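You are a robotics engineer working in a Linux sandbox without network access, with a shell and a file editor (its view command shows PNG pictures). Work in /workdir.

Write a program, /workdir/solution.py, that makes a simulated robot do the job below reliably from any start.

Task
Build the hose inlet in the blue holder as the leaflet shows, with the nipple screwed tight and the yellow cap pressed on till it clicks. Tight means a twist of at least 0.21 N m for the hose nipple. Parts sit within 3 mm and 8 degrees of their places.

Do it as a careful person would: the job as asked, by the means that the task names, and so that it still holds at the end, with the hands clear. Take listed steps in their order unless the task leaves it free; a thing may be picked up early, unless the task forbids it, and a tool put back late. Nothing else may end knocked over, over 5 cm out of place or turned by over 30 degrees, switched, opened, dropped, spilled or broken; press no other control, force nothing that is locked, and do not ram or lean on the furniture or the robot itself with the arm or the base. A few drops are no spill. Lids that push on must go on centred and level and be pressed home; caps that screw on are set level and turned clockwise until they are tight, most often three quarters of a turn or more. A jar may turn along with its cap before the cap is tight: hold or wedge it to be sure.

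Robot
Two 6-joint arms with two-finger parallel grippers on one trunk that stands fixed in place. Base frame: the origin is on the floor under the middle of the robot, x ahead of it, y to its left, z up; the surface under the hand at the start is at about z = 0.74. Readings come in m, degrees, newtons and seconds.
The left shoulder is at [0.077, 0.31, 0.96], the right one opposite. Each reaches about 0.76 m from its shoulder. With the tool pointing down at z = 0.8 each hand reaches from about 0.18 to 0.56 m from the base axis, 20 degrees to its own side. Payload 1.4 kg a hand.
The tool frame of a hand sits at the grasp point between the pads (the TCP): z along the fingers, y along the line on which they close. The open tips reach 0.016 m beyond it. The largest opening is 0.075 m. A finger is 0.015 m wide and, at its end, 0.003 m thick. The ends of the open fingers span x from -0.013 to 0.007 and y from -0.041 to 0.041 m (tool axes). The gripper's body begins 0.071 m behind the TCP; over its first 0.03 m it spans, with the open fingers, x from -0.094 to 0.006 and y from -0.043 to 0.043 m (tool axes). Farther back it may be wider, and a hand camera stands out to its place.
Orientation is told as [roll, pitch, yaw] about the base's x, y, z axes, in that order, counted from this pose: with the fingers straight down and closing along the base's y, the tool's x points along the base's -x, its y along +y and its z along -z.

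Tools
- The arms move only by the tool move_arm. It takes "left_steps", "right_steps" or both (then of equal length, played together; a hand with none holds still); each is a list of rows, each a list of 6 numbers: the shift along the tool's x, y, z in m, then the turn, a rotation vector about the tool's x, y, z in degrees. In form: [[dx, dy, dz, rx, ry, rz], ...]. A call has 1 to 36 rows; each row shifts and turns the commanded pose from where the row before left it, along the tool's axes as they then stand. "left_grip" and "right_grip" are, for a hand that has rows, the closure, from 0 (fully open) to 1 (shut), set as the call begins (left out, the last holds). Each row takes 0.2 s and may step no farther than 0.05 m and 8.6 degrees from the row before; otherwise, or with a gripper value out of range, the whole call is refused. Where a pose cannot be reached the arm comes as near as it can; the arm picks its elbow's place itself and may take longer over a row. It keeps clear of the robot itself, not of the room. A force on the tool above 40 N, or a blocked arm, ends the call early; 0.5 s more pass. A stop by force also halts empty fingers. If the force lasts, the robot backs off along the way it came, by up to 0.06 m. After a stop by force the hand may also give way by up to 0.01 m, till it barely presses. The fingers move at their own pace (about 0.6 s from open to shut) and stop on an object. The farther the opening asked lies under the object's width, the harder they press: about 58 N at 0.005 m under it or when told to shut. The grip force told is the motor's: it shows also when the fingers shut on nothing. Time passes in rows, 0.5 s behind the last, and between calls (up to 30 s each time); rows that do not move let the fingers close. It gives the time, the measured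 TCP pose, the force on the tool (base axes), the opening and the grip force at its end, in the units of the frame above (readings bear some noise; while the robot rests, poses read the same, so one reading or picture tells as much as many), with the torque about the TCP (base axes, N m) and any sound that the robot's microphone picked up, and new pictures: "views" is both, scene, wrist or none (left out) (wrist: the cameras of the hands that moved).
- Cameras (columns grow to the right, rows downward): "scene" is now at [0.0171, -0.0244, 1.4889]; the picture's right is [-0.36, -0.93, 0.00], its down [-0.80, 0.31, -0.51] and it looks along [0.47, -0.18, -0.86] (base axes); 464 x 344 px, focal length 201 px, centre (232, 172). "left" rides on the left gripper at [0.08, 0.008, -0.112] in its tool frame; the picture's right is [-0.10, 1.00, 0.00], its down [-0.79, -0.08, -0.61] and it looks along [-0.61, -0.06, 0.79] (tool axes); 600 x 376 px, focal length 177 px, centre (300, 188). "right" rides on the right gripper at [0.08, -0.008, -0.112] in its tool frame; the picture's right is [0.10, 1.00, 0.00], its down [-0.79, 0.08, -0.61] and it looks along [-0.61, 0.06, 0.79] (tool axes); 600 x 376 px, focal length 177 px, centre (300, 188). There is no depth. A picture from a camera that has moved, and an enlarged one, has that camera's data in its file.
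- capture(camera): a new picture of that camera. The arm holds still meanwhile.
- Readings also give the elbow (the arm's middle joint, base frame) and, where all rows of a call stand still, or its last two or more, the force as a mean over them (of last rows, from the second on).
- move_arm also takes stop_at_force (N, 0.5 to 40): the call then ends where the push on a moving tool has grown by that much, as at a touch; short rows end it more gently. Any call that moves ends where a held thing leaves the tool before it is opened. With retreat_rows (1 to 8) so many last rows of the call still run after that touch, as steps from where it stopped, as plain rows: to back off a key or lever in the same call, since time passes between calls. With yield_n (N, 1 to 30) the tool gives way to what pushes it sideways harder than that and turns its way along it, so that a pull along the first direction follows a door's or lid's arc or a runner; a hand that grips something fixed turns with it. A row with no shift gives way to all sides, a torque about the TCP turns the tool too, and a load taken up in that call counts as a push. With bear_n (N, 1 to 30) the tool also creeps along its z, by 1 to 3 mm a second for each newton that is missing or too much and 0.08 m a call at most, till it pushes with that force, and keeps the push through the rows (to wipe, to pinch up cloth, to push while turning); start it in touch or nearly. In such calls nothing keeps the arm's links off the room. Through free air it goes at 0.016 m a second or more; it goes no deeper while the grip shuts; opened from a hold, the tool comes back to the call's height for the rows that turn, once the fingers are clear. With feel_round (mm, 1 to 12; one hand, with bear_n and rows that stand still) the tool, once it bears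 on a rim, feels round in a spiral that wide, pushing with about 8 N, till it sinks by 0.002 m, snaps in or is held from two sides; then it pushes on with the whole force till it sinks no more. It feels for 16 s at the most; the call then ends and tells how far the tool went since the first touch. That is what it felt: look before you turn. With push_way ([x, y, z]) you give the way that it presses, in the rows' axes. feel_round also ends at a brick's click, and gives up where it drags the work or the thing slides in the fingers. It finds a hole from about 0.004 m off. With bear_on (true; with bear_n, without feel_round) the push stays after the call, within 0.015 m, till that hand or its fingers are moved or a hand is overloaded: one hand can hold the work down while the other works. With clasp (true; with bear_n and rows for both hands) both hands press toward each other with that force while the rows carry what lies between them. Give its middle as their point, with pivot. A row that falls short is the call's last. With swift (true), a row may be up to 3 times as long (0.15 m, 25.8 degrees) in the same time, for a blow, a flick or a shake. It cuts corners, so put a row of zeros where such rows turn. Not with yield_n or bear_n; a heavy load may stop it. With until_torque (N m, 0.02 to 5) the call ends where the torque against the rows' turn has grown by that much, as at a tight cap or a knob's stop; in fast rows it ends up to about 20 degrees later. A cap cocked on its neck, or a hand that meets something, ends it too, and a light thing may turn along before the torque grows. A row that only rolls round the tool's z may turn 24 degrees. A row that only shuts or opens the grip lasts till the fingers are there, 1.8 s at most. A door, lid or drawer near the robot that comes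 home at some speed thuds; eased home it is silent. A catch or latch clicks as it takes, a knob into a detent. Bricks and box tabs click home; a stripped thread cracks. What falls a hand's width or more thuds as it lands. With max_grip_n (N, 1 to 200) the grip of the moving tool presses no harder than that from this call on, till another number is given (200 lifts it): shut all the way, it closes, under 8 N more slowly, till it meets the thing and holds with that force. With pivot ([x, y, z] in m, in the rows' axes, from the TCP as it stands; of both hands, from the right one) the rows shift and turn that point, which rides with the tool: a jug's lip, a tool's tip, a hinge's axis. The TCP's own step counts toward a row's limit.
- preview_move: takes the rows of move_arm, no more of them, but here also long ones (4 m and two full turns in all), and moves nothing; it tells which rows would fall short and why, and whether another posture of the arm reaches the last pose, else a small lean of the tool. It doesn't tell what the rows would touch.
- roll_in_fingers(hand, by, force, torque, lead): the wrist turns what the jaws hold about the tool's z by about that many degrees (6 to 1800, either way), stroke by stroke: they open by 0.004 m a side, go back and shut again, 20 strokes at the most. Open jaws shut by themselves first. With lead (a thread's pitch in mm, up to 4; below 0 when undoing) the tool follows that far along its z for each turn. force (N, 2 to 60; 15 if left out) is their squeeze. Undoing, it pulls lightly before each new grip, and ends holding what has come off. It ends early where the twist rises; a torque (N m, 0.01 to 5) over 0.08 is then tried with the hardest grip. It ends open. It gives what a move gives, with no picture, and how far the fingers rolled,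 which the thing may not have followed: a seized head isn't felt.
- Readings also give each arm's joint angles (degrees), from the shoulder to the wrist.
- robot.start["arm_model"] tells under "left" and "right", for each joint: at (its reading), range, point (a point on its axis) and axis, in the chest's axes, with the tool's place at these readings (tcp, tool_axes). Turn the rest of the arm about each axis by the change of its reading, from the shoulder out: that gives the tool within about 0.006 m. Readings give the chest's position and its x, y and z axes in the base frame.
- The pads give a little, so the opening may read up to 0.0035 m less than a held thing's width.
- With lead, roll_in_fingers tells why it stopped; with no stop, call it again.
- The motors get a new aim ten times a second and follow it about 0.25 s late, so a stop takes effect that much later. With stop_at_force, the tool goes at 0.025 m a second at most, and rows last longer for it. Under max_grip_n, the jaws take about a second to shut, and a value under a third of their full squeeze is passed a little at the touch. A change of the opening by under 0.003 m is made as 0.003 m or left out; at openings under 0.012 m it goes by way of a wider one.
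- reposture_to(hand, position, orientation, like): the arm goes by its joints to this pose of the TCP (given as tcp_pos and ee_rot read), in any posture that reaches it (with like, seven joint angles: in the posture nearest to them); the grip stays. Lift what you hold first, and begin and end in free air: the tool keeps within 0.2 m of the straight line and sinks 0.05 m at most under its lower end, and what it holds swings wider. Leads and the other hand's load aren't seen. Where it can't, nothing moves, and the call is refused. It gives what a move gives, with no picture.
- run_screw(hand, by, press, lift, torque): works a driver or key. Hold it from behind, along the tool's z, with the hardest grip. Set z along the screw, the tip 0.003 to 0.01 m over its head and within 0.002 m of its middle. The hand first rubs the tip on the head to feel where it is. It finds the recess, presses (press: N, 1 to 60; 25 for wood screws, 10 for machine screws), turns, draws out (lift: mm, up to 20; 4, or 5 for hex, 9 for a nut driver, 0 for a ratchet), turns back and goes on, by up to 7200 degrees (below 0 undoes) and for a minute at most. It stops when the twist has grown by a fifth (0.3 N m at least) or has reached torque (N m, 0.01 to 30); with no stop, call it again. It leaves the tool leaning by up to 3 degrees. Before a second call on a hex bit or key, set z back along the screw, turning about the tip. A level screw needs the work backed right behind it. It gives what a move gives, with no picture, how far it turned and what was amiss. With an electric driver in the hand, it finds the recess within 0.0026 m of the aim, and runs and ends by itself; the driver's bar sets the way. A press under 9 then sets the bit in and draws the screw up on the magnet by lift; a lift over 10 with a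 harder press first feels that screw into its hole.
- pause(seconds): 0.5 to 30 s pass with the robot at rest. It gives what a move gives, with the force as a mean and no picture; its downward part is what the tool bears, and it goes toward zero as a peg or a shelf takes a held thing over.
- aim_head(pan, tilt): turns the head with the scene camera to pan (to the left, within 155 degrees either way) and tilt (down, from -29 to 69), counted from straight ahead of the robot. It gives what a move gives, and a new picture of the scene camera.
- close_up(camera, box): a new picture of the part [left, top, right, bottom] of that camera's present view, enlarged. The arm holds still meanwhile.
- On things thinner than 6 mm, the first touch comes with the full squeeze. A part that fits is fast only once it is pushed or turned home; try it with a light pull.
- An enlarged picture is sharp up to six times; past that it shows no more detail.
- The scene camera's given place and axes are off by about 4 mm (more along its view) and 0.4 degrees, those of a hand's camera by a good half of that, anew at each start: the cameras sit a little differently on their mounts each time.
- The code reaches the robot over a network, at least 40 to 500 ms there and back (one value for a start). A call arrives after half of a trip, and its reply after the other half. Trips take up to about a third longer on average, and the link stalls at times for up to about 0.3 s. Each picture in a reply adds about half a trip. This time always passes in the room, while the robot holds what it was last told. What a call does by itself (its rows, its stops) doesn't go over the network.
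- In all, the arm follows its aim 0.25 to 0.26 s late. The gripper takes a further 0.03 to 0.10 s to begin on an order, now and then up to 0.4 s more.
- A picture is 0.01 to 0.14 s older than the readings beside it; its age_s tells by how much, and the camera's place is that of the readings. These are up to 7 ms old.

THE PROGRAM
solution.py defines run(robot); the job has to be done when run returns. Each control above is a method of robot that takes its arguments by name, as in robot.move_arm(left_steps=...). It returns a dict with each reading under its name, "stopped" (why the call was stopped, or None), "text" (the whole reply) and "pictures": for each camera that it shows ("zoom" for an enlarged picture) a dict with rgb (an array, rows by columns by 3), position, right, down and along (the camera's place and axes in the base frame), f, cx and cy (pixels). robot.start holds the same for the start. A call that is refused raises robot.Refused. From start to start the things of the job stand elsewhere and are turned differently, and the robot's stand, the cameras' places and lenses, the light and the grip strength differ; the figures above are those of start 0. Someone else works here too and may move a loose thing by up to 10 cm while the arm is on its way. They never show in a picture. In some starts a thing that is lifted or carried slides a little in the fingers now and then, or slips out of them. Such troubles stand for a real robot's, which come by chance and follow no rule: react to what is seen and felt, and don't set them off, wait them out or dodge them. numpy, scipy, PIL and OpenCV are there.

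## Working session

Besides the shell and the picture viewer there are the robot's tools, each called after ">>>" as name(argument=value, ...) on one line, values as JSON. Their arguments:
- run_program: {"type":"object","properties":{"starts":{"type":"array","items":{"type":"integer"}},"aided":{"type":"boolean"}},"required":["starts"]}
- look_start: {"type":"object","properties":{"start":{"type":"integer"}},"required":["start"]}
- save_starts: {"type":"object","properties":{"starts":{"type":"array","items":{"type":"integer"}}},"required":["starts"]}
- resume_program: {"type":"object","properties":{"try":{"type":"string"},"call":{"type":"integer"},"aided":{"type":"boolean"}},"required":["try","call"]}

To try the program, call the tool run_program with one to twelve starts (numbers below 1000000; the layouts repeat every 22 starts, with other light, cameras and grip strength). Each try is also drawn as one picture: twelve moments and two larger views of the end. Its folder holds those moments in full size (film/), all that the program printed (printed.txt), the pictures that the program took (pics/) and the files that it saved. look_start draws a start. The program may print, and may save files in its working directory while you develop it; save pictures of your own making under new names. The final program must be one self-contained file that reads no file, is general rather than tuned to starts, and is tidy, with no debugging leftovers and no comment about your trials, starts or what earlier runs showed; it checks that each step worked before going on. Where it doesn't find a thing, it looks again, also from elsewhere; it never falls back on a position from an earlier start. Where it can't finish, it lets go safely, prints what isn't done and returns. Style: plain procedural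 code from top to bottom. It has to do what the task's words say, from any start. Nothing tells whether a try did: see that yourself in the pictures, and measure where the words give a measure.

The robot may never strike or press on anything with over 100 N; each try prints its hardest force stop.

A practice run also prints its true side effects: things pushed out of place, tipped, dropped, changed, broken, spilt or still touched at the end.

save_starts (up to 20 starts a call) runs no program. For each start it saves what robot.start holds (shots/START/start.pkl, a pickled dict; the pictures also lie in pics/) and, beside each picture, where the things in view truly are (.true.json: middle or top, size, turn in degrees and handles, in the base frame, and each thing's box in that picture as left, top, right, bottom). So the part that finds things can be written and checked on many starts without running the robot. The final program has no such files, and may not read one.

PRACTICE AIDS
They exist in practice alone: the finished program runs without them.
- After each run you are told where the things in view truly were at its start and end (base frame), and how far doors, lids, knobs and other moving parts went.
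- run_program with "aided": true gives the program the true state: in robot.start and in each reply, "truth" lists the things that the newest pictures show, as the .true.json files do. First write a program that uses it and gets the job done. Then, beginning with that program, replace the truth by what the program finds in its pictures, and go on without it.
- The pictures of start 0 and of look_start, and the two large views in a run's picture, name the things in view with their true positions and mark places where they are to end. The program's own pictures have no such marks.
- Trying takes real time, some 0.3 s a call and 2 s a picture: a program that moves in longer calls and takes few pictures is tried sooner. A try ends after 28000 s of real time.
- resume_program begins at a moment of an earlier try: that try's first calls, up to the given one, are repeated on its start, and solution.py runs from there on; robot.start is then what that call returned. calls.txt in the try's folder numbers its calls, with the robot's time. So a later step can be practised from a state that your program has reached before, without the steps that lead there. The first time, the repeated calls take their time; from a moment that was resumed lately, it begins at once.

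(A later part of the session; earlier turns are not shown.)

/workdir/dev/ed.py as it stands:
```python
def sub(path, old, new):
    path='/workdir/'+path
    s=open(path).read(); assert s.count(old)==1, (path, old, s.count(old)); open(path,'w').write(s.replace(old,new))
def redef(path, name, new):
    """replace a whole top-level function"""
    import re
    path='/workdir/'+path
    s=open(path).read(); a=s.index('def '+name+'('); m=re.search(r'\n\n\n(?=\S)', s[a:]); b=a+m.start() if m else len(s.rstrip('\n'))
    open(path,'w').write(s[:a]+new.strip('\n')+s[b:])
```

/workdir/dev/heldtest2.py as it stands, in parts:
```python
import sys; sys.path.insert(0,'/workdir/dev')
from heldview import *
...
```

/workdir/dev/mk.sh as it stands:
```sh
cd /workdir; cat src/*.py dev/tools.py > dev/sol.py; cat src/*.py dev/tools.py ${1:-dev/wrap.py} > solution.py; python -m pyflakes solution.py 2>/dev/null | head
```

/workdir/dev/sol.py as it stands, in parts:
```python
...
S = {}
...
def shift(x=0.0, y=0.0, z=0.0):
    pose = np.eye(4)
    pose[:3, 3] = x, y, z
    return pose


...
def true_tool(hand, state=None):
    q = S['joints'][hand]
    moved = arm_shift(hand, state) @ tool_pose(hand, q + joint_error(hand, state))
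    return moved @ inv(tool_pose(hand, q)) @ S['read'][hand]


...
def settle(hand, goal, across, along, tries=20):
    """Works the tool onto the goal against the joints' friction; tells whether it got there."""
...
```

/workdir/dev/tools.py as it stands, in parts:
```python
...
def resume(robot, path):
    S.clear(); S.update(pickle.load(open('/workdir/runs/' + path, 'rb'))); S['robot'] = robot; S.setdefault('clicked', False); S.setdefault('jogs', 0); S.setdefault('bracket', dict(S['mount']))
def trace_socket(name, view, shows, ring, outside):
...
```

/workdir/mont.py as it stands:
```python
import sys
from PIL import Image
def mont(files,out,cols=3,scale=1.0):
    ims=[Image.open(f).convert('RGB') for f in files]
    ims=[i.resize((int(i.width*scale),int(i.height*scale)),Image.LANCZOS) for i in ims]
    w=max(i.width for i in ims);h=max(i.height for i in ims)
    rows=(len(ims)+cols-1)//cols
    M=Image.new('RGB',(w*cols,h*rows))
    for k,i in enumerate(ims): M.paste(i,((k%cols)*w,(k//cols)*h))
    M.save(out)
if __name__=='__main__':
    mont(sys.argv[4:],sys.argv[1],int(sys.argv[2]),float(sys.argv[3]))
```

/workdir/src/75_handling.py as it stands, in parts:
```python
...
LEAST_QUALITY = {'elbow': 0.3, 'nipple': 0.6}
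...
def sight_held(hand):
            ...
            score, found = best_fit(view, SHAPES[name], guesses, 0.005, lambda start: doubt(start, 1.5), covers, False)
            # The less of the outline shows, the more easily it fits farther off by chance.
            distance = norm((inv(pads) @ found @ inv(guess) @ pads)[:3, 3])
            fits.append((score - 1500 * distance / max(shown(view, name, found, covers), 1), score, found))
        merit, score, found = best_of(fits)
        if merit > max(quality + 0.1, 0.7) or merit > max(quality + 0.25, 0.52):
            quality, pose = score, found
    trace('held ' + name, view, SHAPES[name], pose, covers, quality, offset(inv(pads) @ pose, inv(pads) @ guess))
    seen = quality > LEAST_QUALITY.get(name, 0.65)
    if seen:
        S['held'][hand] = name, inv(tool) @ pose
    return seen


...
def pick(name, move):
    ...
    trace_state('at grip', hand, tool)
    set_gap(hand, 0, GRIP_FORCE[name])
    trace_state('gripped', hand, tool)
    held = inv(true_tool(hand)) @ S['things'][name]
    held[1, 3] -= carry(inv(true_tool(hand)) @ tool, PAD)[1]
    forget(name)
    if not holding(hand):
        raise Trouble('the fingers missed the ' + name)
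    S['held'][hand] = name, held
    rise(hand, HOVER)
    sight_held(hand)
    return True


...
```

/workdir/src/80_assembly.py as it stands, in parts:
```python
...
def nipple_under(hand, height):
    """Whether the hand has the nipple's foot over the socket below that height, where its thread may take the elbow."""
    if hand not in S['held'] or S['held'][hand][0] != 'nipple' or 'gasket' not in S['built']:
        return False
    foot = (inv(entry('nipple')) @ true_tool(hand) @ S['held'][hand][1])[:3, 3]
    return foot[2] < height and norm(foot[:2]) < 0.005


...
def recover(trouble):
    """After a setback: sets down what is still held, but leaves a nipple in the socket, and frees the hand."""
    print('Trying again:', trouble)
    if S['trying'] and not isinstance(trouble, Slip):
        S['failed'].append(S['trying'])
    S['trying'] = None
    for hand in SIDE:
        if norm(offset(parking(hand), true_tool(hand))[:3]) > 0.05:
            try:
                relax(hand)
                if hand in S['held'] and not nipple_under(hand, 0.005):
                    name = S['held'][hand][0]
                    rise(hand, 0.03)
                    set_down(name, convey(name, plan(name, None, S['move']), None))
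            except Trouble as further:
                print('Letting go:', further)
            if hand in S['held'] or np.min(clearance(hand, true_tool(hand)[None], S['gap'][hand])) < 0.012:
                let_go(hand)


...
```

```bash
cd /workdir; grep -n -B22 -A30 "cannot be seen" runs/051_start80/trace.txt | cut -c1-170; grep -h "socket" runs/051_start{79,81,83,85,89,92}/trace.txt; grep -h "!!" runs/051_start*/trace.txt | sed 's/c[0-9]* //' | cut -c1-110 | sort | uniq -c | sort -rn | head -20
```

```text
150-  c340 at grip: off [ 0.4 -0.  -0.4  0.1 -0.4 -0.5] lead [ 0.8 -1.6  2.9 -0.1 -0.2  0.3] F [-0.9, 0.0, 0.4] M [-0.01, 0.0, -0.03] gap 0.0257 grip 0.1
151-  c341 gripped: off [ 0.5 -0.2 -0.1  0.1 -0.3 -0.3] lead [ 0.7 -1.4  2.6 -0.1 -0.3  0.1] F [-0.2, 0.4, -0.1] M [0.0, 0.0, 0.01] gap 0.0119 grip 31.8
152-  [104] c345 held nipple left q=1.00 [ 0.  -0.3 -0.7 -0.  -0.8  0.4]
153-  [105] c347 held nipple left q=1.00 [ 0.  -0.  -0.2 -0.  -0.3  0.1]
154-  c351 down: off [ 0.7 -0.6 -0.7  0.2 -0.3 -0.2] lead [-0.2 -0.7  1.5  0.2  0.   0.2] F [-0.5, -0.3, 2.1] M [-0.07, 0.03, 0.01] gap 0.0119 grip 31.6
155-  [106] c357 nipple left q=0.90 [ 3.1 -0.2 -2.   1.5  6.6  0.2]
156-  plan nipple cost 5.8 st 1/77 rank 0 slant 50 from [0.483 0.214 0.762] tilt 38 to [0.449 0.059 0.84 ] tilt 50
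157-  [107] c360 nipple left q=0.77 [-1.7  0.5 -0.6  1.4  2.2  0.3]
158-  [108] c363 nipple left q=0.77 [-0.  -1.2  0.1 -0.4  1.3 -0.2]
159-  c368 at grip: off [-0.4  0.2 -1.3 -0.4  0.1  0. ] lead [ 0.1 -2.2  2.9 -0.1  0.   0.2] F [0.8, 0.3, -0.5] M [0.02, 0.06, 0.01] gap 0.0257 grip 0.0
160-  c369 gripped: off [-0.1 -0.1 -1.4 -0.4  0.2  0.2] lead [-0.2 -1.9  3.  -0.2 -0.1  0.1] F [2.5, 0.4, -0.2] M [-0.01, 0.02, 0.03] gap 0.0119 grip 38.0
161-  [109] c373 held nipple left q=0.93 [-0.1 -0.2 -0.  -0.2  0.4 -0.6]
162-  [110] c375 held nipple left q=0.65 [-0.1 -0.1  0.1 -0.4  0.  -0.6]
163-  [111] c376 holder left q=0.83 [ 0.1 -1.8  0.1 -0.2  0.  -0. ]
164-  [112] c377 held nipple left q=0.66 [ 0.  -0.   0.  -0.1  0.1 -0.1]
165-  [113] c378 inlet left q=0.79 [-0.8 -0.3 -0.   0.  -0.   0.1]
166-  [114] c380 holder left q=0.81 [ 0.5  0.2 -0.   0.1 -0.2  0.1]
167-  [115] c381 held nipple left q=0.67 [-0.  -0.   0.  -0.  -0.  -0.1]
168-  [116] c382 inlet left q=0.77 [-1.4 -0.3 -0.  -0.  -0.   0.1]
169-  c382 line_up 0.0090: off [-1.1  0.1  2.  -0.1  0.1 -0.1] lead [ 2.8 -1.9  4.1 -0.4 -0.6 -0. ] F [1.3, 0.5, 0.0] M [0.0, 0.01, -0.05] gap 0.0119 grip 37.8
170-  [117] c386 holder left q=0.80 [ 0.5  0.4 -0.   0.  -0.2  0. ]
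171-  [118] c387 held nipple left q=0.59 [ 0.  -0.   0.  -0.1 -0.  -0.1]
172:Trying again: the nipple cannot be seen against the holder
173-  [119] c396 holder left q=0.98 [-0.1 -1.8 -0.1 -0.  -0.   0.1]
174-  [120] c397 inlet left q=0.57 [-0.5  0.1  0.7  4.1  0.   0.8]
175-  [121] c398 fitted nipple left q=0.38 [-0.1 -0.1 38.9 -0.3  0.2 15.2]
176-c398 NOTE nipple absent leans True
177-  [122] c400 holder left q=0.92 [ 0.2 -0.3  0.6 -0.3 -0.   0.1]
178-  [123] c401 inlet left q=0.30 [-0.1  0.3  0.  -0.   0.   1.5]
179-  [124] c402 fitted nipple left q=0.07 [ 0.3 -0.2 34.9  0.4  0.6 52.6]
180-c402 NOTE nipple absent leans True
181-  [125] c404 holder left q=0.90 [-0.   0.4 -0.5  0.1  0.1  0. ]
182-  [126] c405 inlet left q=0.47 [-0.1 -0.   1.  -0.4 -4.3 -1.1]
183-  [127] c406 fitted nipple left q=0.04 [ 0.   0.1 36.3  0.  -0.4 47.6]
184-c406 NOTE nipple absent leans True
185-  [128] c408 board scene q=0.94 
186-  [129] c409 cap scene q=1.01 
187-  [130] c410 nipple scene q=0.76 
188-  [131] c412 sought nipple left q=0.50 
189-  [132] c413 sought nipple left q=0.00 
190-  [133] c415 sought nipple left q=0.57 
191-  [134] c416 sought nipple left q=0.00 
192-  [135] c418 sought nipple left q=0.61 
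193-  [136] c419 sought nipple left q=0.00 
194-  [137] c421 sought nipple left q=0.00 
195-  [138] c423 sought nipple left q=0.59 
196-  [139] c424 sought nipple left q=0.00 
197-  [140] c426 sought nipple left q=0.74 
198-  [141] c427 sought nipple left q=0.56 
199-  [142] c428 sought nipple left q=0.00 
200-  [143] c430 sought nipple left q=0.75 
201-  [144] c431 sought nipple left q=0.55 
202-  [145] c432 sought nipple left q=0.79 
  [54] c140 socket strainer ring 1.00 outside 0.000
  [73] c185 socket gasket ring 1.00 outside 0.000
  [67] c160 socket strainer ring 1.00 outside 0.000
  [89] c213 socket gasket ring 1.00 outside 0.000
  [89] c215 socket strainer ring 1.00 outside 0.000
  [108] c274 socket gasket ring 1.00 outside 0.000
  [113] c294 socket gasket ring 1.00 outside 0.000
  [60] c154 socket strainer ring 1.00 outside 0.000
  [76] c205 socket gasket ring 1.00 outside 0.000
  [54] c126 socket strainer ring 1.00 outside 0.000
  [70] c170 socket gasket ring 1.00 outside 0.000
  [54] c154 socket strainer ring 1.00 outside 0.000
  [76] c216 socket gasket ring 1.00 outside 0.000
     12   move_arm !!  ['heard: snap']
      1   move_arm !! stopped in row 7 (right hand): the held thing left the tool; the commanded pose is now the []
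      1   move_arm !! stopped in row 5 (right hand): the held thing left the tool; the commanded pose is now the []
```

```bash
cd /workdir && sed -n '203,260p' runs/051_start80/trace.txt | cut -c1-170; cd runs/051_start80 && python ../../mont.py /tmp/m.png 4 0.66 fit_110.jpg fit_115.jpg fit_118.jpg fit_120.jpg fit_121.jpg fit_124.jpg fit_127.jpg fit_130.jpg fit_135.jpg fit_140.jpg fit_143.jpg fit_145.jpg
```

```text
  plan nipple cost 0.9 st 1/2 rank 0 slant 20 from [0.451 0.047 0.839] tilt 10 to [0.444 0.053 0.844] tilt 20
  [146] c435 nipple left q=0.95 [ 0.8  0.4 -0.4  0.6  0.1 -0.3]
  [147] c438 nipple left q=0.91 [-0.3  0.1 -0.4  0.3  0.   0.3]
  c440 at grip: off [-0.5  0.2  0.5  0.1  0.1 -0.1] lead [ 1.1 -1.   2.7 -0.  -0.5  0.2] F [-0.8, 0.2, -0.8] M [0.03, 0.0, 0.0] gap 0.0257 grip 0.2
  c441 gripped: off [ 0.3  0.3 -1.4  0.1 -0.1 -0.1] lead [ 0.3 -1.1  4.6 -0.1 -0.2  0.3] F [-0.3, 1.2, 0.5] M [0.0, 0.01, -0.03] gap 0.0119 grip 32.3
  [148] c445 held nipple left q=0.88 [-2.3 -0.1 -0.2  0.5 -3.5  1.3]
  [149] c447 held nipple left q=0.92 [-0.   0.  -0.  -0.  -0.   0.1]
  [150] c448 holder left q=0.95 [ 1.7  0.6  0.2 -0.1 -0.1  0.2]
  [151] c449 held nipple left q=0.94 [ 0.1  0.  -0.  -0.1  0.  -0.2]
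  [152] c450 inlet left q=0.80 [-0.3  0.4  0.  -0.  -0.  -0.6]
  [153] c453 holder left q=0.98 [ 0.6  0.5 -0.8  0.1  0.2  0. ]
  [154] c454 held nipple left q=0.97 [ 0.  0. -0. -0.  0. -0.]
  [155] c455 inlet left q=0.78 [ 0.5  0.7  0.  -0.  -0.  -0.6]
  c455 line_up 0.0090: off [-1.6  0.8  2.8 -0.3 -0.3  0.1] lead [ 2.2 -0.9  3.8 -0.2 -0.2  0.1] F [-2.8, 2.1, -0.1] M [-0.01, 0.02, 0.03] gap 0.0119 grip 32.4
  [156] c458 holder left q=0.98 [ 0.1 -0.4  0.5 -0.   0.  -0.1]
  [157] c459 held nipple left q=0.96 [ 0.2 -0.  -0.   0.1  0.2  0.2]
  [158] c460 inlet left q=0.80 [-0.2  0.3 -0.  -0.  -0.  -0.6]
  c460 line_up 0.0030: off [ 0.1 -0.2 -0.8  0.2  0.5  0.1] lead [ 2.9 -1.6  5.4 -0.4 -0.7  0.1] F [-1.2, -0.4, -0.7] M [0.01, 0.02, 0.02] gap 0.0119 grip 32.7
  c461 depth 0.001: off [ 0.1  0.2 -1.7 -0.   0.3  0.1] lead [ 2.9 -2.   7.5 -0.3 -0.8  0. ] F [1.6, -1.5, 0.1] M [-0.01, 0.0, 0.02] gap 0.0119 grip 32.1
  c464 depth 0.005: off [-0.1  0.  -2.8 -0.1  0.3  0.1] lead [ 3.3 -1.8  4.4 -0.3 -1.1 -0. ] F [-0.5, 0.6, -0.4] M [0.03, 0.07, 0.03] gap 0.0119 grip 32.0
  [159] c471 holder left q=0.99 [ 0.4 -0.6  0.  -0.1 -0.1  0. ]
  [160] c472 inlet left q=0.71 [-0.1  0.1  0.  -0.   0.  -0.6]
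  [161] c473 fitted nipple left q=0.89 [-0.1 -0.3 39.7 -0.4  0.2 28.5]
c473 NOTE nipple seated leans False
c473 NOTE inlet_grip left tilt 10.0 sweep 150
  [162] c476 holder left q=0.90 [ 0.7  1.7 -0.3 -0.1  0.2  0. ]
  [163] c477 inlet left q=0.81 [-0.1 -0.2  0.   0.  -0.  -0.7]
  [164] c479 holder left q=0.92 [ 0.5  0.5 -0.4 -0.2  0.1  0. ]
  [165] c480 fitted nipple left q=0.91 [ 0.1  0.  39.7 -0.4  0.1 87.9]
c480 NOTE depth 0.0023 behind 27.16
    tw M 0.06 off [ 0.4 -0.4 -2. ] lag 0.4 gap 0.0119
    tw M 0.02 off [ 0.3 -1.  -2.2] lag 0.3 gap 0.0119
    tw M 0.05 off [ 0.2 -1.4 -2.4] lag 0.4 gap 0.0119
    tw M 0.02 off [-0.5 -1.2 -2.6] lag 0.1 gap 0.0119
    tw M 0.07 off [-1.6 -0.6 -3.2] lag -0.1 gap 0.0119
  [166] c491 holder left q=0.94 [ 0.7  0.4  0.2 -0.2  0.  -0. ]
  [167] c492 fitted nipple left q=0.99 [  0.1  -0.1  39.1  -0.2   0.3 118.4]
c492 NOTE depth 0.0029 behind 0.5677
    tw M 0.08 off [ 0.2  0.4 -1.3] lag 0.0 gap 0.0119
    tw M 0.04 off [-0.3 -0.6 -1.4] lag 0.4 gap 0.0119
    tw M 0.03 off [-0.5 -0.7 -1.9] lag 0.3 gap 0.0119
    tw M 0.02 off [-0.  -0.1 -1.4] lag 0.5 gap 0.0119
    tw M 0.03 off [-0.6 -0.4 -2. ] lag 0.2 gap 0.0119
  [168] c504 holder left q=0.90 [ 0.5  0.2  0.3 -0.2  0.1 -0.1]
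  [169] c505 fitted nipple left q=0.92 [  0.2  -0.2  38.2  -0.1   0.2 149.9]
c505 NOTE depth 0.0038 behind 1.4421
    tw M 0.04 off [-0.3 -0.9 -2.3] lag -0.0 gap 0.0119
    tw M 0.04 off [ 0.  -0.3 -2.1] lag 0.0 gap 0.0119
    tw M 0.08 off [-0.1 -0.3 -2.7] lag 0.5 gap 0.0119
    tw M 0.04 off [ 0.   0.1 -2.3] lag 0.4 gap 0.0119
    tw M 0.06 off [-0.7  0.3 -2.9] lag 0.2 gap 0.0119
  [170] c520 holder left q=0.94 [ 0.2  0.6 -0.1 -0.2  0.1  0.1]
  [171] c521 fitted nipple left q=0.99 [   0.2   -0.2   37.6    0.    -0.3 -179.2]
c521 NOTE depth 0.0044 behind 0.9583
    tw M 0.06 off [ 0.5 -0.  -0.2] lag 0.4 gap 0.0119
    tw M 0.03 off [ 0.2 -0.4 -0.2] lag 0.3 gap 0.0119
    tw M 0.02 off [-0.1 -0.9 -0.5] lag 0.5 gap 0.0119
    tw M 0.04 off [-0.2 -0.4 -0.8] lag 0.1 gap 0.0119
```

View /tmp/m.png

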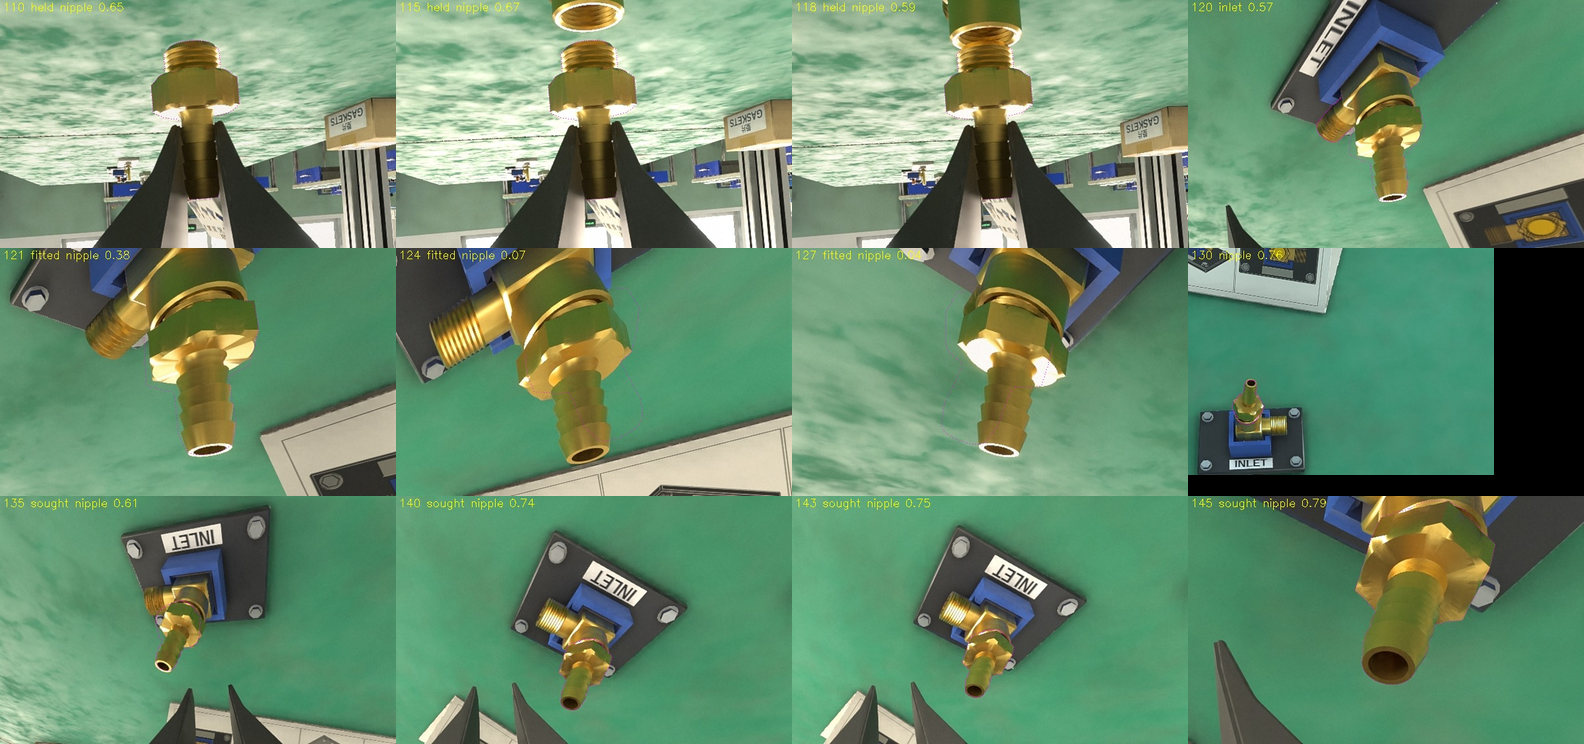

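```bash
cd /workdir && cat > /tmp/e.py <<'EOF'
import sys; sys.path.insert(0,'/workdir/dev')
from ed import *
sub('src/75_handling.py','''    seen = quality > LEAST_QUALITY.get(name, 0.65)
    if seen:
        S['held'][hand] = name, inv(tool) @ pose
    return seen
''','''    if quality > LEAST_QUALITY.get(name, 0.65):
        S['held'][hand], S['quality'] = (name, inv(tool) @ pose), quality
    # A weak fit that is nearly as good as the last one tells that the part has stayed as it was.
    return quality > S['quality'] - 0.12
''')
sub('src/75_handling.py',"    S['held'][hand] = name, held\n    rise","    S['held'][hand], S['quality'] = (name, held), 1\n    rise")
sub('src/80_assembly.py','''                if hand in S['held'] and not nipple_under(hand, 0.005):
''','''                if nipple_under(hand, 0.005):
                    settle(hand, shift(z=-0.006) @ true_tool(hand), 0.002, 0.002, 3)
                elif hand in S['held']:
''')
EOF
python /tmp/e.py && sed -i "s/S.setdefault('jogs', 0);/S.setdefault('jogs', 0); S.setdefault('quality', 1);/" dev/tools.py && sh dev/mk.sh && grep -n "def recover" -A24 src/80_assembly.py
```

```text
289:def recover(trouble):
290-    """After a setback: sets down what is still held, but leaves a nipple in the socket, and frees the hand."""
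291-    print('Trying again:', trouble)
292-    if S['trying'] and not isinstance(trouble, Slip):
293-        S['failed'].append(S['trying'])
294-    S['trying'] = None
295-    for hand in SIDE:
296-        if norm(offset(parking(hand), true_tool(hand))[:3]) > 0.05:
297-            try:
298-                relax(hand)
299-                if nipple_under(hand, 0.005):
300-                    settle(hand, shift(z=-0.006) @ true_tool(hand), 0.002, 0.002, 3)
301-                elif hand in S['held']:
302-                    name = S['held'][hand][0]
303-                    rise(hand, 0.03)
304-                    set_down(name, convey(name, plan(name, None, S['move']), None))
305-            except Trouble as further:
306-                print('Letting go:', further)
307-            if hand in S['held'] or np.min(clearance(hand, true_tool(hand)[None], S['gap'][hand])) < 0.012:
308-                let_go(hand)
309-
310-
311-def shift_once(name, seat):
312-    """Moves a loose part one station on: into its seat, or to a free spot on the way there."""
313-    if name not in S['things']:
```

>>> run_program(starts=[93,94,95,96,97,98,99,100,101,102,103,104])

```text
start 93: the program ran to its end; ended at 825 s after 558 calls; force stops 0; side effects: none; picture: runs/052_start93/film.png
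truly, at the start (base frame, m): inlet elbow middle [0.59, -0.183, 0.761], turned -70.0 degrees; mesh strainer middle [0.487, 0.106, 0.747], turned -26.0 degrees; fibre gasket middle [0.45, 0.22, 0.761], turned -128.0 degrees; hose nipple middle [0.596, -0.06, 0.753], turned -25.0 degrees; dust cap middle [0.47, -0.248, 0.75], turned -108.0 degrees; inlet parts board middle [0.45, 0.22, 0.751], turned -128.0 degrees
truly, at the end (base frame, m): inlet elbow middle [0.5, -0.012, 0.781], turned -91.0 degrees; mesh strainer middle [0.5, 0.001, 0.783], turned 33.0 degrees; hose nipple middle [0.5, 0.0, 0.819], turned -6.0 degrees; dust cap middle [0.5, 0.0, 0.838], turned -138.0 degrees
Done: elbow into the holder
Done: strainer into the elbow
Done: gasket onto the strainer
The nipple is tightened to about 0.44 N m.
Done: nipple screwed tight
Done: cap pressed on
cpu 83.7

start 94: the program ran to its end; ended at 696 s after 499 calls; force stops 0; side effects: none; picture: runs/052_start94/film.png
truly, at the start (base frame, m): inlet elbow middle [0.637, -0.389, 0.761], turned 169.0 degrees; mesh strainer middle [0.503, -0.161, 0.747], turned -162.0 degrees; fibre gasket middle [0.488, 0.174, 0.761], turned -100.0 degrees; hose nipple middle [0.377, 0.125, 0.753], turned 109.0 degrees; dust cap middle [0.344, -0.131, 0.75], turned 37.0 degrees; inlet parts board middle [0.488, 0.174, 0.751], turned -100.0 degrees; leaflet middle [0.695, -0.082, 0.873], turned -91.0 degrees
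truly, at the end (base frame, m): inlet elbow middle [0.449, -0.063, 0.781], turned -92.0 degrees; hose nipple middle [0.45, -0.05, 0.819], turned 99.0 degrees; dust cap middle [0.45, -0.05, 0.839], turned -174.0 degrees
Done: elbow into the holder
Done: strainer into the elbow
Done: gasket onto the strainer
The nipple is tightened to about 0.46 N m.
Done: nipple screwed tight
Done: cap pressed on
cpu 100.8

start 95: the program ran to its end; ended at 823 s after 536 calls; force stops 0; side effects: none; picture: runs/052_start95/film.png
truly, at the start (base frame, m): inlet elbow middle [0.418, -0.337, 0.761], turned -27.0 degrees; mesh strainer middle [0.334, 0.023, 0.747], turned -176.0 degrees; hose nipple middle [0.613, 0.143, 0.753], turned -175.0 degrees; dust cap middle [0.497, -0.269, 0.75], turned 65.0 degrees; leaflet middle [0.695, -0.147, 0.873], turned -94.0 degrees; inlet parts board middle [0.527, 0.132, 0.751], turned -88.0 degrees
truly, at the end (base frame, m): inlet elbow middle [0.5, -0.063, 0.781], turned -92.0 degrees; mesh strainer middle [0.499, -0.05, 0.783], turned 177.0 degrees; hose nipple middle [0.5, -0.05, 0.819], turned 129.0 degrees; dust cap middle [0.5, -0.051, 0.838], turned 82.0 degrees
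Done: elbow into the holder
Done: strainer into the elbow
Done: gasket onto the strainer
The nipple is tightened to about 0.44 N m.
Done: nipple screwed tight
Done: cap pressed on
cpu 95.5

start 96: the program ran to its end; ended at 682 s after 504 calls; force stops 0; side effects: none; picture: runs/052_start96/film.png
truly, at the start (base frame, m): inlet elbow middle [0.594, -0.101, 0.761], turned -180.0 degrees; mesh strainer middle [0.394, -0.131, 0.747], turned 85.0 degrees; fibre gasket middle [0.488, 0.128, 0.761], turned -122.0 degrees; hose nipple middle [0.64, -0.013, 0.753], turned -121.0 degrees; dust cap middle [0.529, -0.203, 0.75], turned 31.0 degrees; inlet parts board middle [0.488, 0.128, 0.751], turned -122.0 degrees
truly, at the end (base frame, m): inlet elbow middle [0.499, -0.063, 0.781], turned -92.0 degrees; mesh strainer middle [0.5, -0.049, 0.783], turned 138.0 degrees; fibre gasket middle [0.5, -0.05, 0.792], turned -173.0 degrees; hose nipple middle [0.5, -0.05, 0.819], turned -51.0 degrees; dust cap middle [0.5, -0.05, 0.838], turned 47.0 degrees
Done: elbow into the holder
Done: strainer into the elbow
Done: gasket onto the strainer
The nipple is tightened to about 0.41 N m.
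Done: nipple screwed tight
Done: cap pressed on
cpu 64.6

start 97: the program ran to its end; ended at 947 s after 599 calls; force stops 0; side effects: none; picture: runs/052_start97/film.png
truly, at the start (base frame, m): inlet elbow middle [0.552, -0.409, 0.761], turned 50.0 degrees; mesh strainer middle [0.538, 0.152, 0.747], turned -3.0 degrees; fibre gasket middle [0.389, 0.064, 0.761], turned -91.0 degrees; hose nipple middle [0.442, 0.108, 0.753], turned -128.0 degrees; dust cap middle [0.481, -0.151, 0.75], turned 121.0 degrees
truly, at the end (base frame, m): inlet elbow middle [0.499, -0.063, 0.781], turned -93.0 degrees; fibre gasket middle [0.5, -0.05, 0.792], turned -82.0 degrees; hose nipple middle [0.5, -0.05, 0.819], turned 128.0 degrees; dust cap middle [0.5, -0.05, 0.839], turned 137.0 degrees
Done: elbow into the holder
Done: strainer into the elbow
Done: gasket onto the strainer
The nipple is tightened to about 0.43 N m.
Done: nipple screwed tight
Done: cap pressed on
cpu 114.9

start 98: the program ran to its end; ended at 682 s after 510 calls; force stops 0; side effects: none; picture: runs/052_start98/film.png
truly, at the start (base frame, m): inlet elbow middle [0.514, -0.085, 0.761], turned -87.0 degrees; mesh strainer middle [0.328, 0.061, 0.747], turned -40.0 degrees; fibre gasket middle [0.375, -0.057, 0.761], turned -117.0 degrees; hose nipple middle [0.582, -0.024, 0.753], turned -10.0 degrees; dust cap middle [0.492, -0.385, 0.75], turned -72.0 degrees; inlet parts board middle [0.375, -0.057, 0.751], turned -117.0 degrees
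truly, at the end (base frame, m): inlet elbow middle [0.449, -0.163, 0.781], turned -93.0 degrees; mesh strainer middle [0.45, -0.149, 0.783], turned 73.0 degrees; fibre gasket middle [0.449, -0.15, 0.792], turned -146.0 degrees; hose nipple middle [0.45, -0.15, 0.819], turned 39.0 degrees; dust cap middle [0.45, -0.15, 0.838], turned -42.0 degrees
Done: elbow into the holder
Done: strainer into the elbow
Done: gasket onto the strainer
The nipple is tightened to about 0.49 N m.
Done: nipple screwed tight
Done: cap pressed on
cpu 66.4

start 99: the program ran to its end; ended at 923 s after 532 calls; force stops 0; side effects: none; picture: runs/052_start99/film.png
truly, at the start (base frame, m): inlet elbow middle [0.655, -0.065, 0.761], turned 28.0 degrees; mesh strainer middle [0.396, -0.119, 0.747], turned -55.0 degrees; fibre gasket middle [0.397, 0.0, 0.761], turned -122.0 degrees; hose nipple middle [0.451, 0.184, 0.753], turned -21.0 degrees; dust cap middle [0.444, -0.211, 0.75], turned -29.0 degrees; inlet parts board middle [0.397, 0.0, 0.751], turned -122.0 degrees
truly, at the end (base frame, m): inlet elbow middle [0.5, -0.112, 0.781], turned -92.0 degrees; mesh strainer middle [0.5, -0.1, 0.783], turned -82.0 degrees; fibre gasket middle [0.499, -0.1, 0.792], turned -82.0 degrees; hose nipple middle [0.5, -0.1, 0.819], turned 101.0 degrees; dust cap middle [0.5, -0.1, 0.838], turned -73.0 degrees
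Done: elbow into the holder
Done: strainer into the elbow
Done: gasket onto the strainer
The nipple is tightened to about 0.44 N m.
Done: nipple screwed tight
Done: cap pressed on
cpu 94.2

start 100: the program ran to its end; ended at 660 s after 541 calls; force stops 0; side effects: none; picture: runs/052_start100/film.png
truly, at the start (base frame, m): inlet elbow middle [0.312, -0.205, 0.761], turned -32.0 degrees; mesh strainer middle [0.563, -0.055, 0.747], turned 0.0 degrees; fibre gasket middle [0.348, 0.035, 0.761], turned -68.0 degrees; hose nipple middle [0.38, -0.161, 0.753], turned 14.0 degrees; dust cap middle [0.392, -0.391, 0.75], turned -19.0 degrees; inlet parts board middle [0.348, 0.035, 0.751], turned -68.0 degrees
truly, at the end (base frame, m): inlet elbow middle [0.449, -0.162, 0.781], turned -92.0 degrees; mesh strainer middle [0.45, -0.151, 0.783], turned 55.0 degrees; fibre gasket middle [0.45, -0.15, 0.792], turned 2.0 degrees; hose nipple middle [0.45, -0.15, 0.819], turned -80.0 degrees; dust cap middle [0.45, -0.15, 0.838], turned 83.0 degrees
Done: elbow into the holder
Done: strainer into the elbow
Done: gasket onto the strainer
The nipple is tightened to about 0.39 N m.
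Done: nipple screwed tight
Done: cap pressed on
cpu 77.9

start 101: the program ran to its end; ended at 965 s after 600 calls; force stops 0; side effects: none; picture: runs/052_start101/film.png
truly, at the start (base frame, m): inlet elbow middle [0.368, -0.126, 0.761], turned -156.0 degrees; mesh strainer middle [0.362, -0.068, 0.747], turned -89.0 degrees; hose nipple middle [0.379, 0.046, 0.753], turned -153.0 degrees; dust cap middle [0.395, -0.212, 0.75], turned 171.0 degrees; inlet parts board middle [0.494, 0.149, 0.751], turned -58.0 degrees; leaflet middle [0.71, -0.134, 0.873], turned -100.0 degrees
truly, at the end (base frame, m): inlet elbow middle [0.449, -0.063, 0.781], turned -92.0 degrees; mesh strainer middle [0.451, -0.05, 0.783], turned -48.0 degrees; hose nipple middle [0.45, -0.05, 0.819], turned 38.0 degrees; dust cap middle [0.45, -0.05, 0.838], turned -81.0 degrees
Trying again: the elbow slipped from the fingers
Done: elbow into the holder
Done: strainer into the elbow
Done: gasket onto the strainer
Trying again: the nipple slipped from the fingers
The nipple is tightened to about 0.42 N m.
Done: nipple screwed tight
Done: cap pressed on
cpu 122.5

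start 102: the program ran to its end; ended at 695 s after 506 calls; force stops 0; side effects: none; picture: runs/052_start102/film.png
truly, at the start (base frame, m): inlet elbow middle [0.47, -0.274, 0.761], turned -81.0 degrees; mesh strainer middle [0.302, 0.078, 0.747], turned 68.0 degrees; fibre gasket middle [0.37, 0.231, 0.761], turned -102.0 degrees; hose nipple middle [0.34, 0.329, 0.752], turned -130.0 degrees; dust cap middle [0.334, -0.088, 0.75], turned 31.0 degrees; inlet parts board middle [0.37, 0.231, 0.751], turned -102.0 degrees; leaflet middle [0.763, 0.143, 0.873], turned -105.0 degrees
truly, at the end (base frame, m): inlet elbow middle [0.449, 0.037, 0.781], turned -93.0 degrees; mesh strainer middle [0.45, 0.05, 0.783], turned -69.0 degrees; fibre gasket middle [0.45, 0.05, 0.792], turned 114.0 degrees; hose nipple middle [0.45, 0.05, 0.819], turned 174.0 degrees; dust cap middle [0.45, 0.05, 0.838], turned 63.0 degrees; inlet parts board middle [0.37, 0.231, 0.751], turned -103.0 degrees
Done: elbow into the holder
Done: strainer into the elbow
Done: gasket onto the strainer
The nipple is tightened to about 0.43 N m.
Done: nipple screwed tight
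Done: cap pressed on
cpu 91.2

start 103: the program ran to its end; ended at 822 s after 531 calls; force stops 0; side effects: none; picture: runs/052_start103/film.png
truly, at the start (base frame, m): inlet elbow middle [0.4, -0.145, 0.761], turned -104.0 degrees; mesh strainer middle [0.55, -0.045, 0.747], turned -58.0 degrees; fibre gasket middle [0.337, 0.251, 0.761], turned -106.0 degrees; hose nipple middle [0.501, 0.036, 0.754], turned -94.0 degrees; dust cap middle [0.458, -0.214, 0.75], turned -129.0 degrees; inlet parts board middle [0.337, 0.251, 0.751], turned -106.0 degrees; leaflet middle [0.725, 0.011, 0.873], turned -78.0 degrees
truly, at the end (base frame, m): inlet elbow middle [0.45, 0.037, 0.781], turned -92.0 degrees; fibre gasket middle [0.45, 0.051, 0.792], turned -38.0 degrees; hose nipple middle [0.45, 0.05, 0.819], turned 86.0 degrees; dust cap middle [0.45, 0.05, 0.838], turned -39.0 degrees; inlet parts board middle [0.336, 0.251, 0.751], turned -106.0 degrees
Done: elbow into the holder
Done: strainer into the elbow
Done: gasket onto the strainer
The nipple is tightened to about 0.39 N m.
Done: nipple screwed tight
Done: cap pressed on
cpu 79.4

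start 104: the program ran to its end; ended at 732 s after 534 calls; force stops 0; side effects: none; picture: runs/052_start104/film.png
truly, at the start (base frame, m): inlet elbow middle [0.443, -0.268, 0.761], turned -36.0 degrees; mesh strainer middle [0.603, 0.02, 0.747], turned -67.0 degrees; fibre gasket middle [0.437, 0.074, 0.761], turned -72.0 degrees; hose nipple middle [0.525, -0.102, 0.753], turned -39.0 degrees; dust cap middle [0.415, -0.375, 0.75], turned -7.0 degrees; inlet parts board middle [0.437, 0.074, 0.751], turned -72.0 degrees
truly, at the end (base frame, m): inlet elbow middle [0.45, -0.162, 0.781], turned -92.0 degrees; mesh strainer middle [0.449, -0.151, 0.783], turned -84.0 degrees; fibre gasket middle [0.45, -0.15, 0.792], turned -94.0 degrees; hose nipple middle [0.45, -0.15, 0.819], turned 41.0 degrees; dust cap middle [0.45, -0.15, 0.838], turned -84.0 degrees
Done: elbow into the holder
Done: strainer into the elbow
Done: gasket onto the strainer
The nipple is tightened to about 0.40 N m.
Done: nipple screwed tight
Done: cap pressed on
cpu 110.7
```

```bash
cd /workdir; grep -c "heard: snap" runs/052_start*/trace.txt | tr '\n' ' '; echo; grep -h "socket" runs/052_start*/trace.txt | awk '{print $4,$6,$8}' | sort | uniq -c; grep -h "!!" runs/052_start*/trace.txt | sed 's/c[0-9]* //' | cut -c1-110 | sort | uniq -c | sort -rn | head -20; ls runs | tail -3
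```

```text
runs/052_start100/trace.txt:1 runs/052_start101/trace.txt:1 runs/052_start102/trace.txt:1 runs/052_start103/trace.txt:1 runs/052_start104/trace.txt:1 runs/052_start93/trace.txt:1 runs/052_start94/trace.txt:1 runs/052_start95/trace.txt:1 runs/052_start96/trace.txt:1 runs/052_start97/trace.txt:1 runs/052_start98/trace.txt:1 runs/052_start99/trace.txt:1 
     12 gasket 1.00 0.000
     12 strainer 1.00 0.000
     12   move_arm !!  ['heard: snap']
      2   move_arm !! stopped in row 8 (right hand): the held thing left the tool; the commanded pose is now the []
052_start97
052_start98
052_start99
```

```bash
cd /workdir && python dev/final.py /tmp/final.py && wc -l /tmp/final.py && cat src/10_geometry.py | head -60
```

```text
unused ['run'] twice set()
1985 lines
1985 /tmp/final.py
"""Builds the hose inlet: elbow, strainer, gasket, nipple and cap, in the leaflet's order.

The bolted-down holder serves as a calibration target for both arms and all cameras. Parts are
located by fitting their outlines to enlarged pictures. Poses are 4 x 4 matrices in metres;
angles are in degrees, and the dimensions of the parts in millimetres.
"""
import cv2
import numpy as np
from numpy.linalg import inv, norm
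from scipy.spatial import ConvexHull
from scipy.spatial.transform import Rotation

TABLE = 0.74
X, Y, Z = np.eye(3)
S = {}


class Trouble(Exception):
    """A step did not work."""


class Slip(Trouble):
    """A part has left the fingers."""


class Impasse(Exception):
    """Trying again would not help."""


def best_of(results):
    """The result whose first member, its score, is the highest."""
    return max(results, key=lambda result: result[0])


# ---------------------------------------------------------------- poses

def shift(x=0.0, y=0.0, z=0.0):
    pose = np.eye(4)
    pose[:3, 3] = x, y, z
    return pose


def turn(axis, degrees):
    """Rotation about a unit axis; an array of angles gives an array of poses."""
    angle = np.radians(degrees)[..., None, None]
    cross = np.cross(np.eye(3), axis)
    pose = np.zeros(angle.shape[:-2] + (4, 4))
    pose[..., :3, :3] = np.eye(3) + np.sin(angle) * cross + (1 - np.cos(angle)) * cross @ cross
    pose[..., 3, 3] = 1
    return pose


def carry(pose, points):
    return np.asarray(points, float) @ np.swapaxes(pose[..., :3, :3], -1, -2) + (
        pose[:3, 3] if pose.ndim == 2 else pose[..., None, :3, 3])


def nudged(pose, change):
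    """The pose shifted by change[:3] and turned about its own origin by change[3:] (radians)."""
    moved = shift(*(pose[:3, 3] + change[:3]))
```

```bash
cd /workdir && cat dev/plantest.py && ls dev shots | head -80
```

```text
import sys, os; os.environ['OMP_NUM_THREADS']='1'; os.environ['OPENBLAS_NUM_THREADS']='1'; sys.path.insert(0,'dev')
import sol
from sol import *
from multiprocessing import Pool
K={'elbow':4,'strainer':4,'gasket':3,'nipple':2,'cap':1}
def one(a):
    run,name,li,seed=a
    rng=np.random.default_rng(seed)
    S.clear(); S.update(pickle.load(open(f'runs/{run}/state_{K[name]}.pkl','rb'))); S['failed']=[]
    if name=='elbow': S['built']={}
    S['things'].pop(name,None)
    while True:
        p=np.array([rng.uniform(0.27,0.66),rng.uniform(-0.42,0.33),TABLE])
        if min(distance_to(o,q,p[None]+0.005*Z)[0] for o,q in everything().items())>extent(name)*0.8: break
    S['things'][name]=resting(name,LEANS[name][li],p,np.array([rng.uniform(0,360)]))[0]
    out=[]
    sol.trace_plan=lambda n,total,*a: out.append(total)
    t=time.process_time()
    try: plan(name,entry(name)@shift(z=-CARRIED_DEPTH[name]))
    except Trouble: out.append(np.inf)
    return run,name,li,p[:2].round(2),round(float(heading(S['things'][name][:3,2 if name!='elbow' else 0]))),round(out[0],1),round(time.process_time()-t,1)
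if __name__=='__main__':
    runs=['038_start3','038_start5','038_start12','038_start14']
    names=sys.argv[2:] or ORDER
    jobs=[(runs[k%4],n,li,k*100+li) for n in names for li in range(len(LEANS[n])) if not os.environ.get('L') or str(li) in os.environ['L'] for k in range(int(sys.argv[1]))]
    with Pool() as P: R=P.map(one,jobs,1)
    for n in names:
        for li in range(len(LEANS[n])):
            r=[x for x in R if x[1]==n and x[2]==li]
            if r: print(n,li,'costs',[float(x[5]) for x in r],'cpu max',max(x[6] for x in r))
            for x in r:
                if np.isinf(x[5]): print('     FAIL',x)
dev:
_res.py
base.py
common.py
drift.py
ed.py
exp1.py
exp10.py
exp11.py
exp12.py
exp13.py
exp14.py
exp15.py
exp16.py
exp2.py
exp20.py
exp21.py
exp22.py
exp23.py
exp3.py
exp30.py
exp31.py
exp4.py
exp5.py
exp6.py
exp7.py
exp8.py
exp9.py
fake.py
final.py
finger.pkl
fit_finger.py
fit_holder.py
fit_holder2.py
fit_parts.py
foot.py
heldstats.py
heldtest.py
heldtest2.py
heldview.py
holder_obs.pkl
ident.py
ident2.py
jl.py
k.py
kin.py
lag.py
layouts.pkl
leads.py
lying.py
mk.sh
mkmosaic.py
mosaic
plantest.py
pr.sh
refind.py
res.sh
see.py
show.py
sol.py
stiff.py
tools.py
vis.py
wrap.py

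shots:
0
1
10
11
12
13
14
15
16
17
18
19
2
3
```

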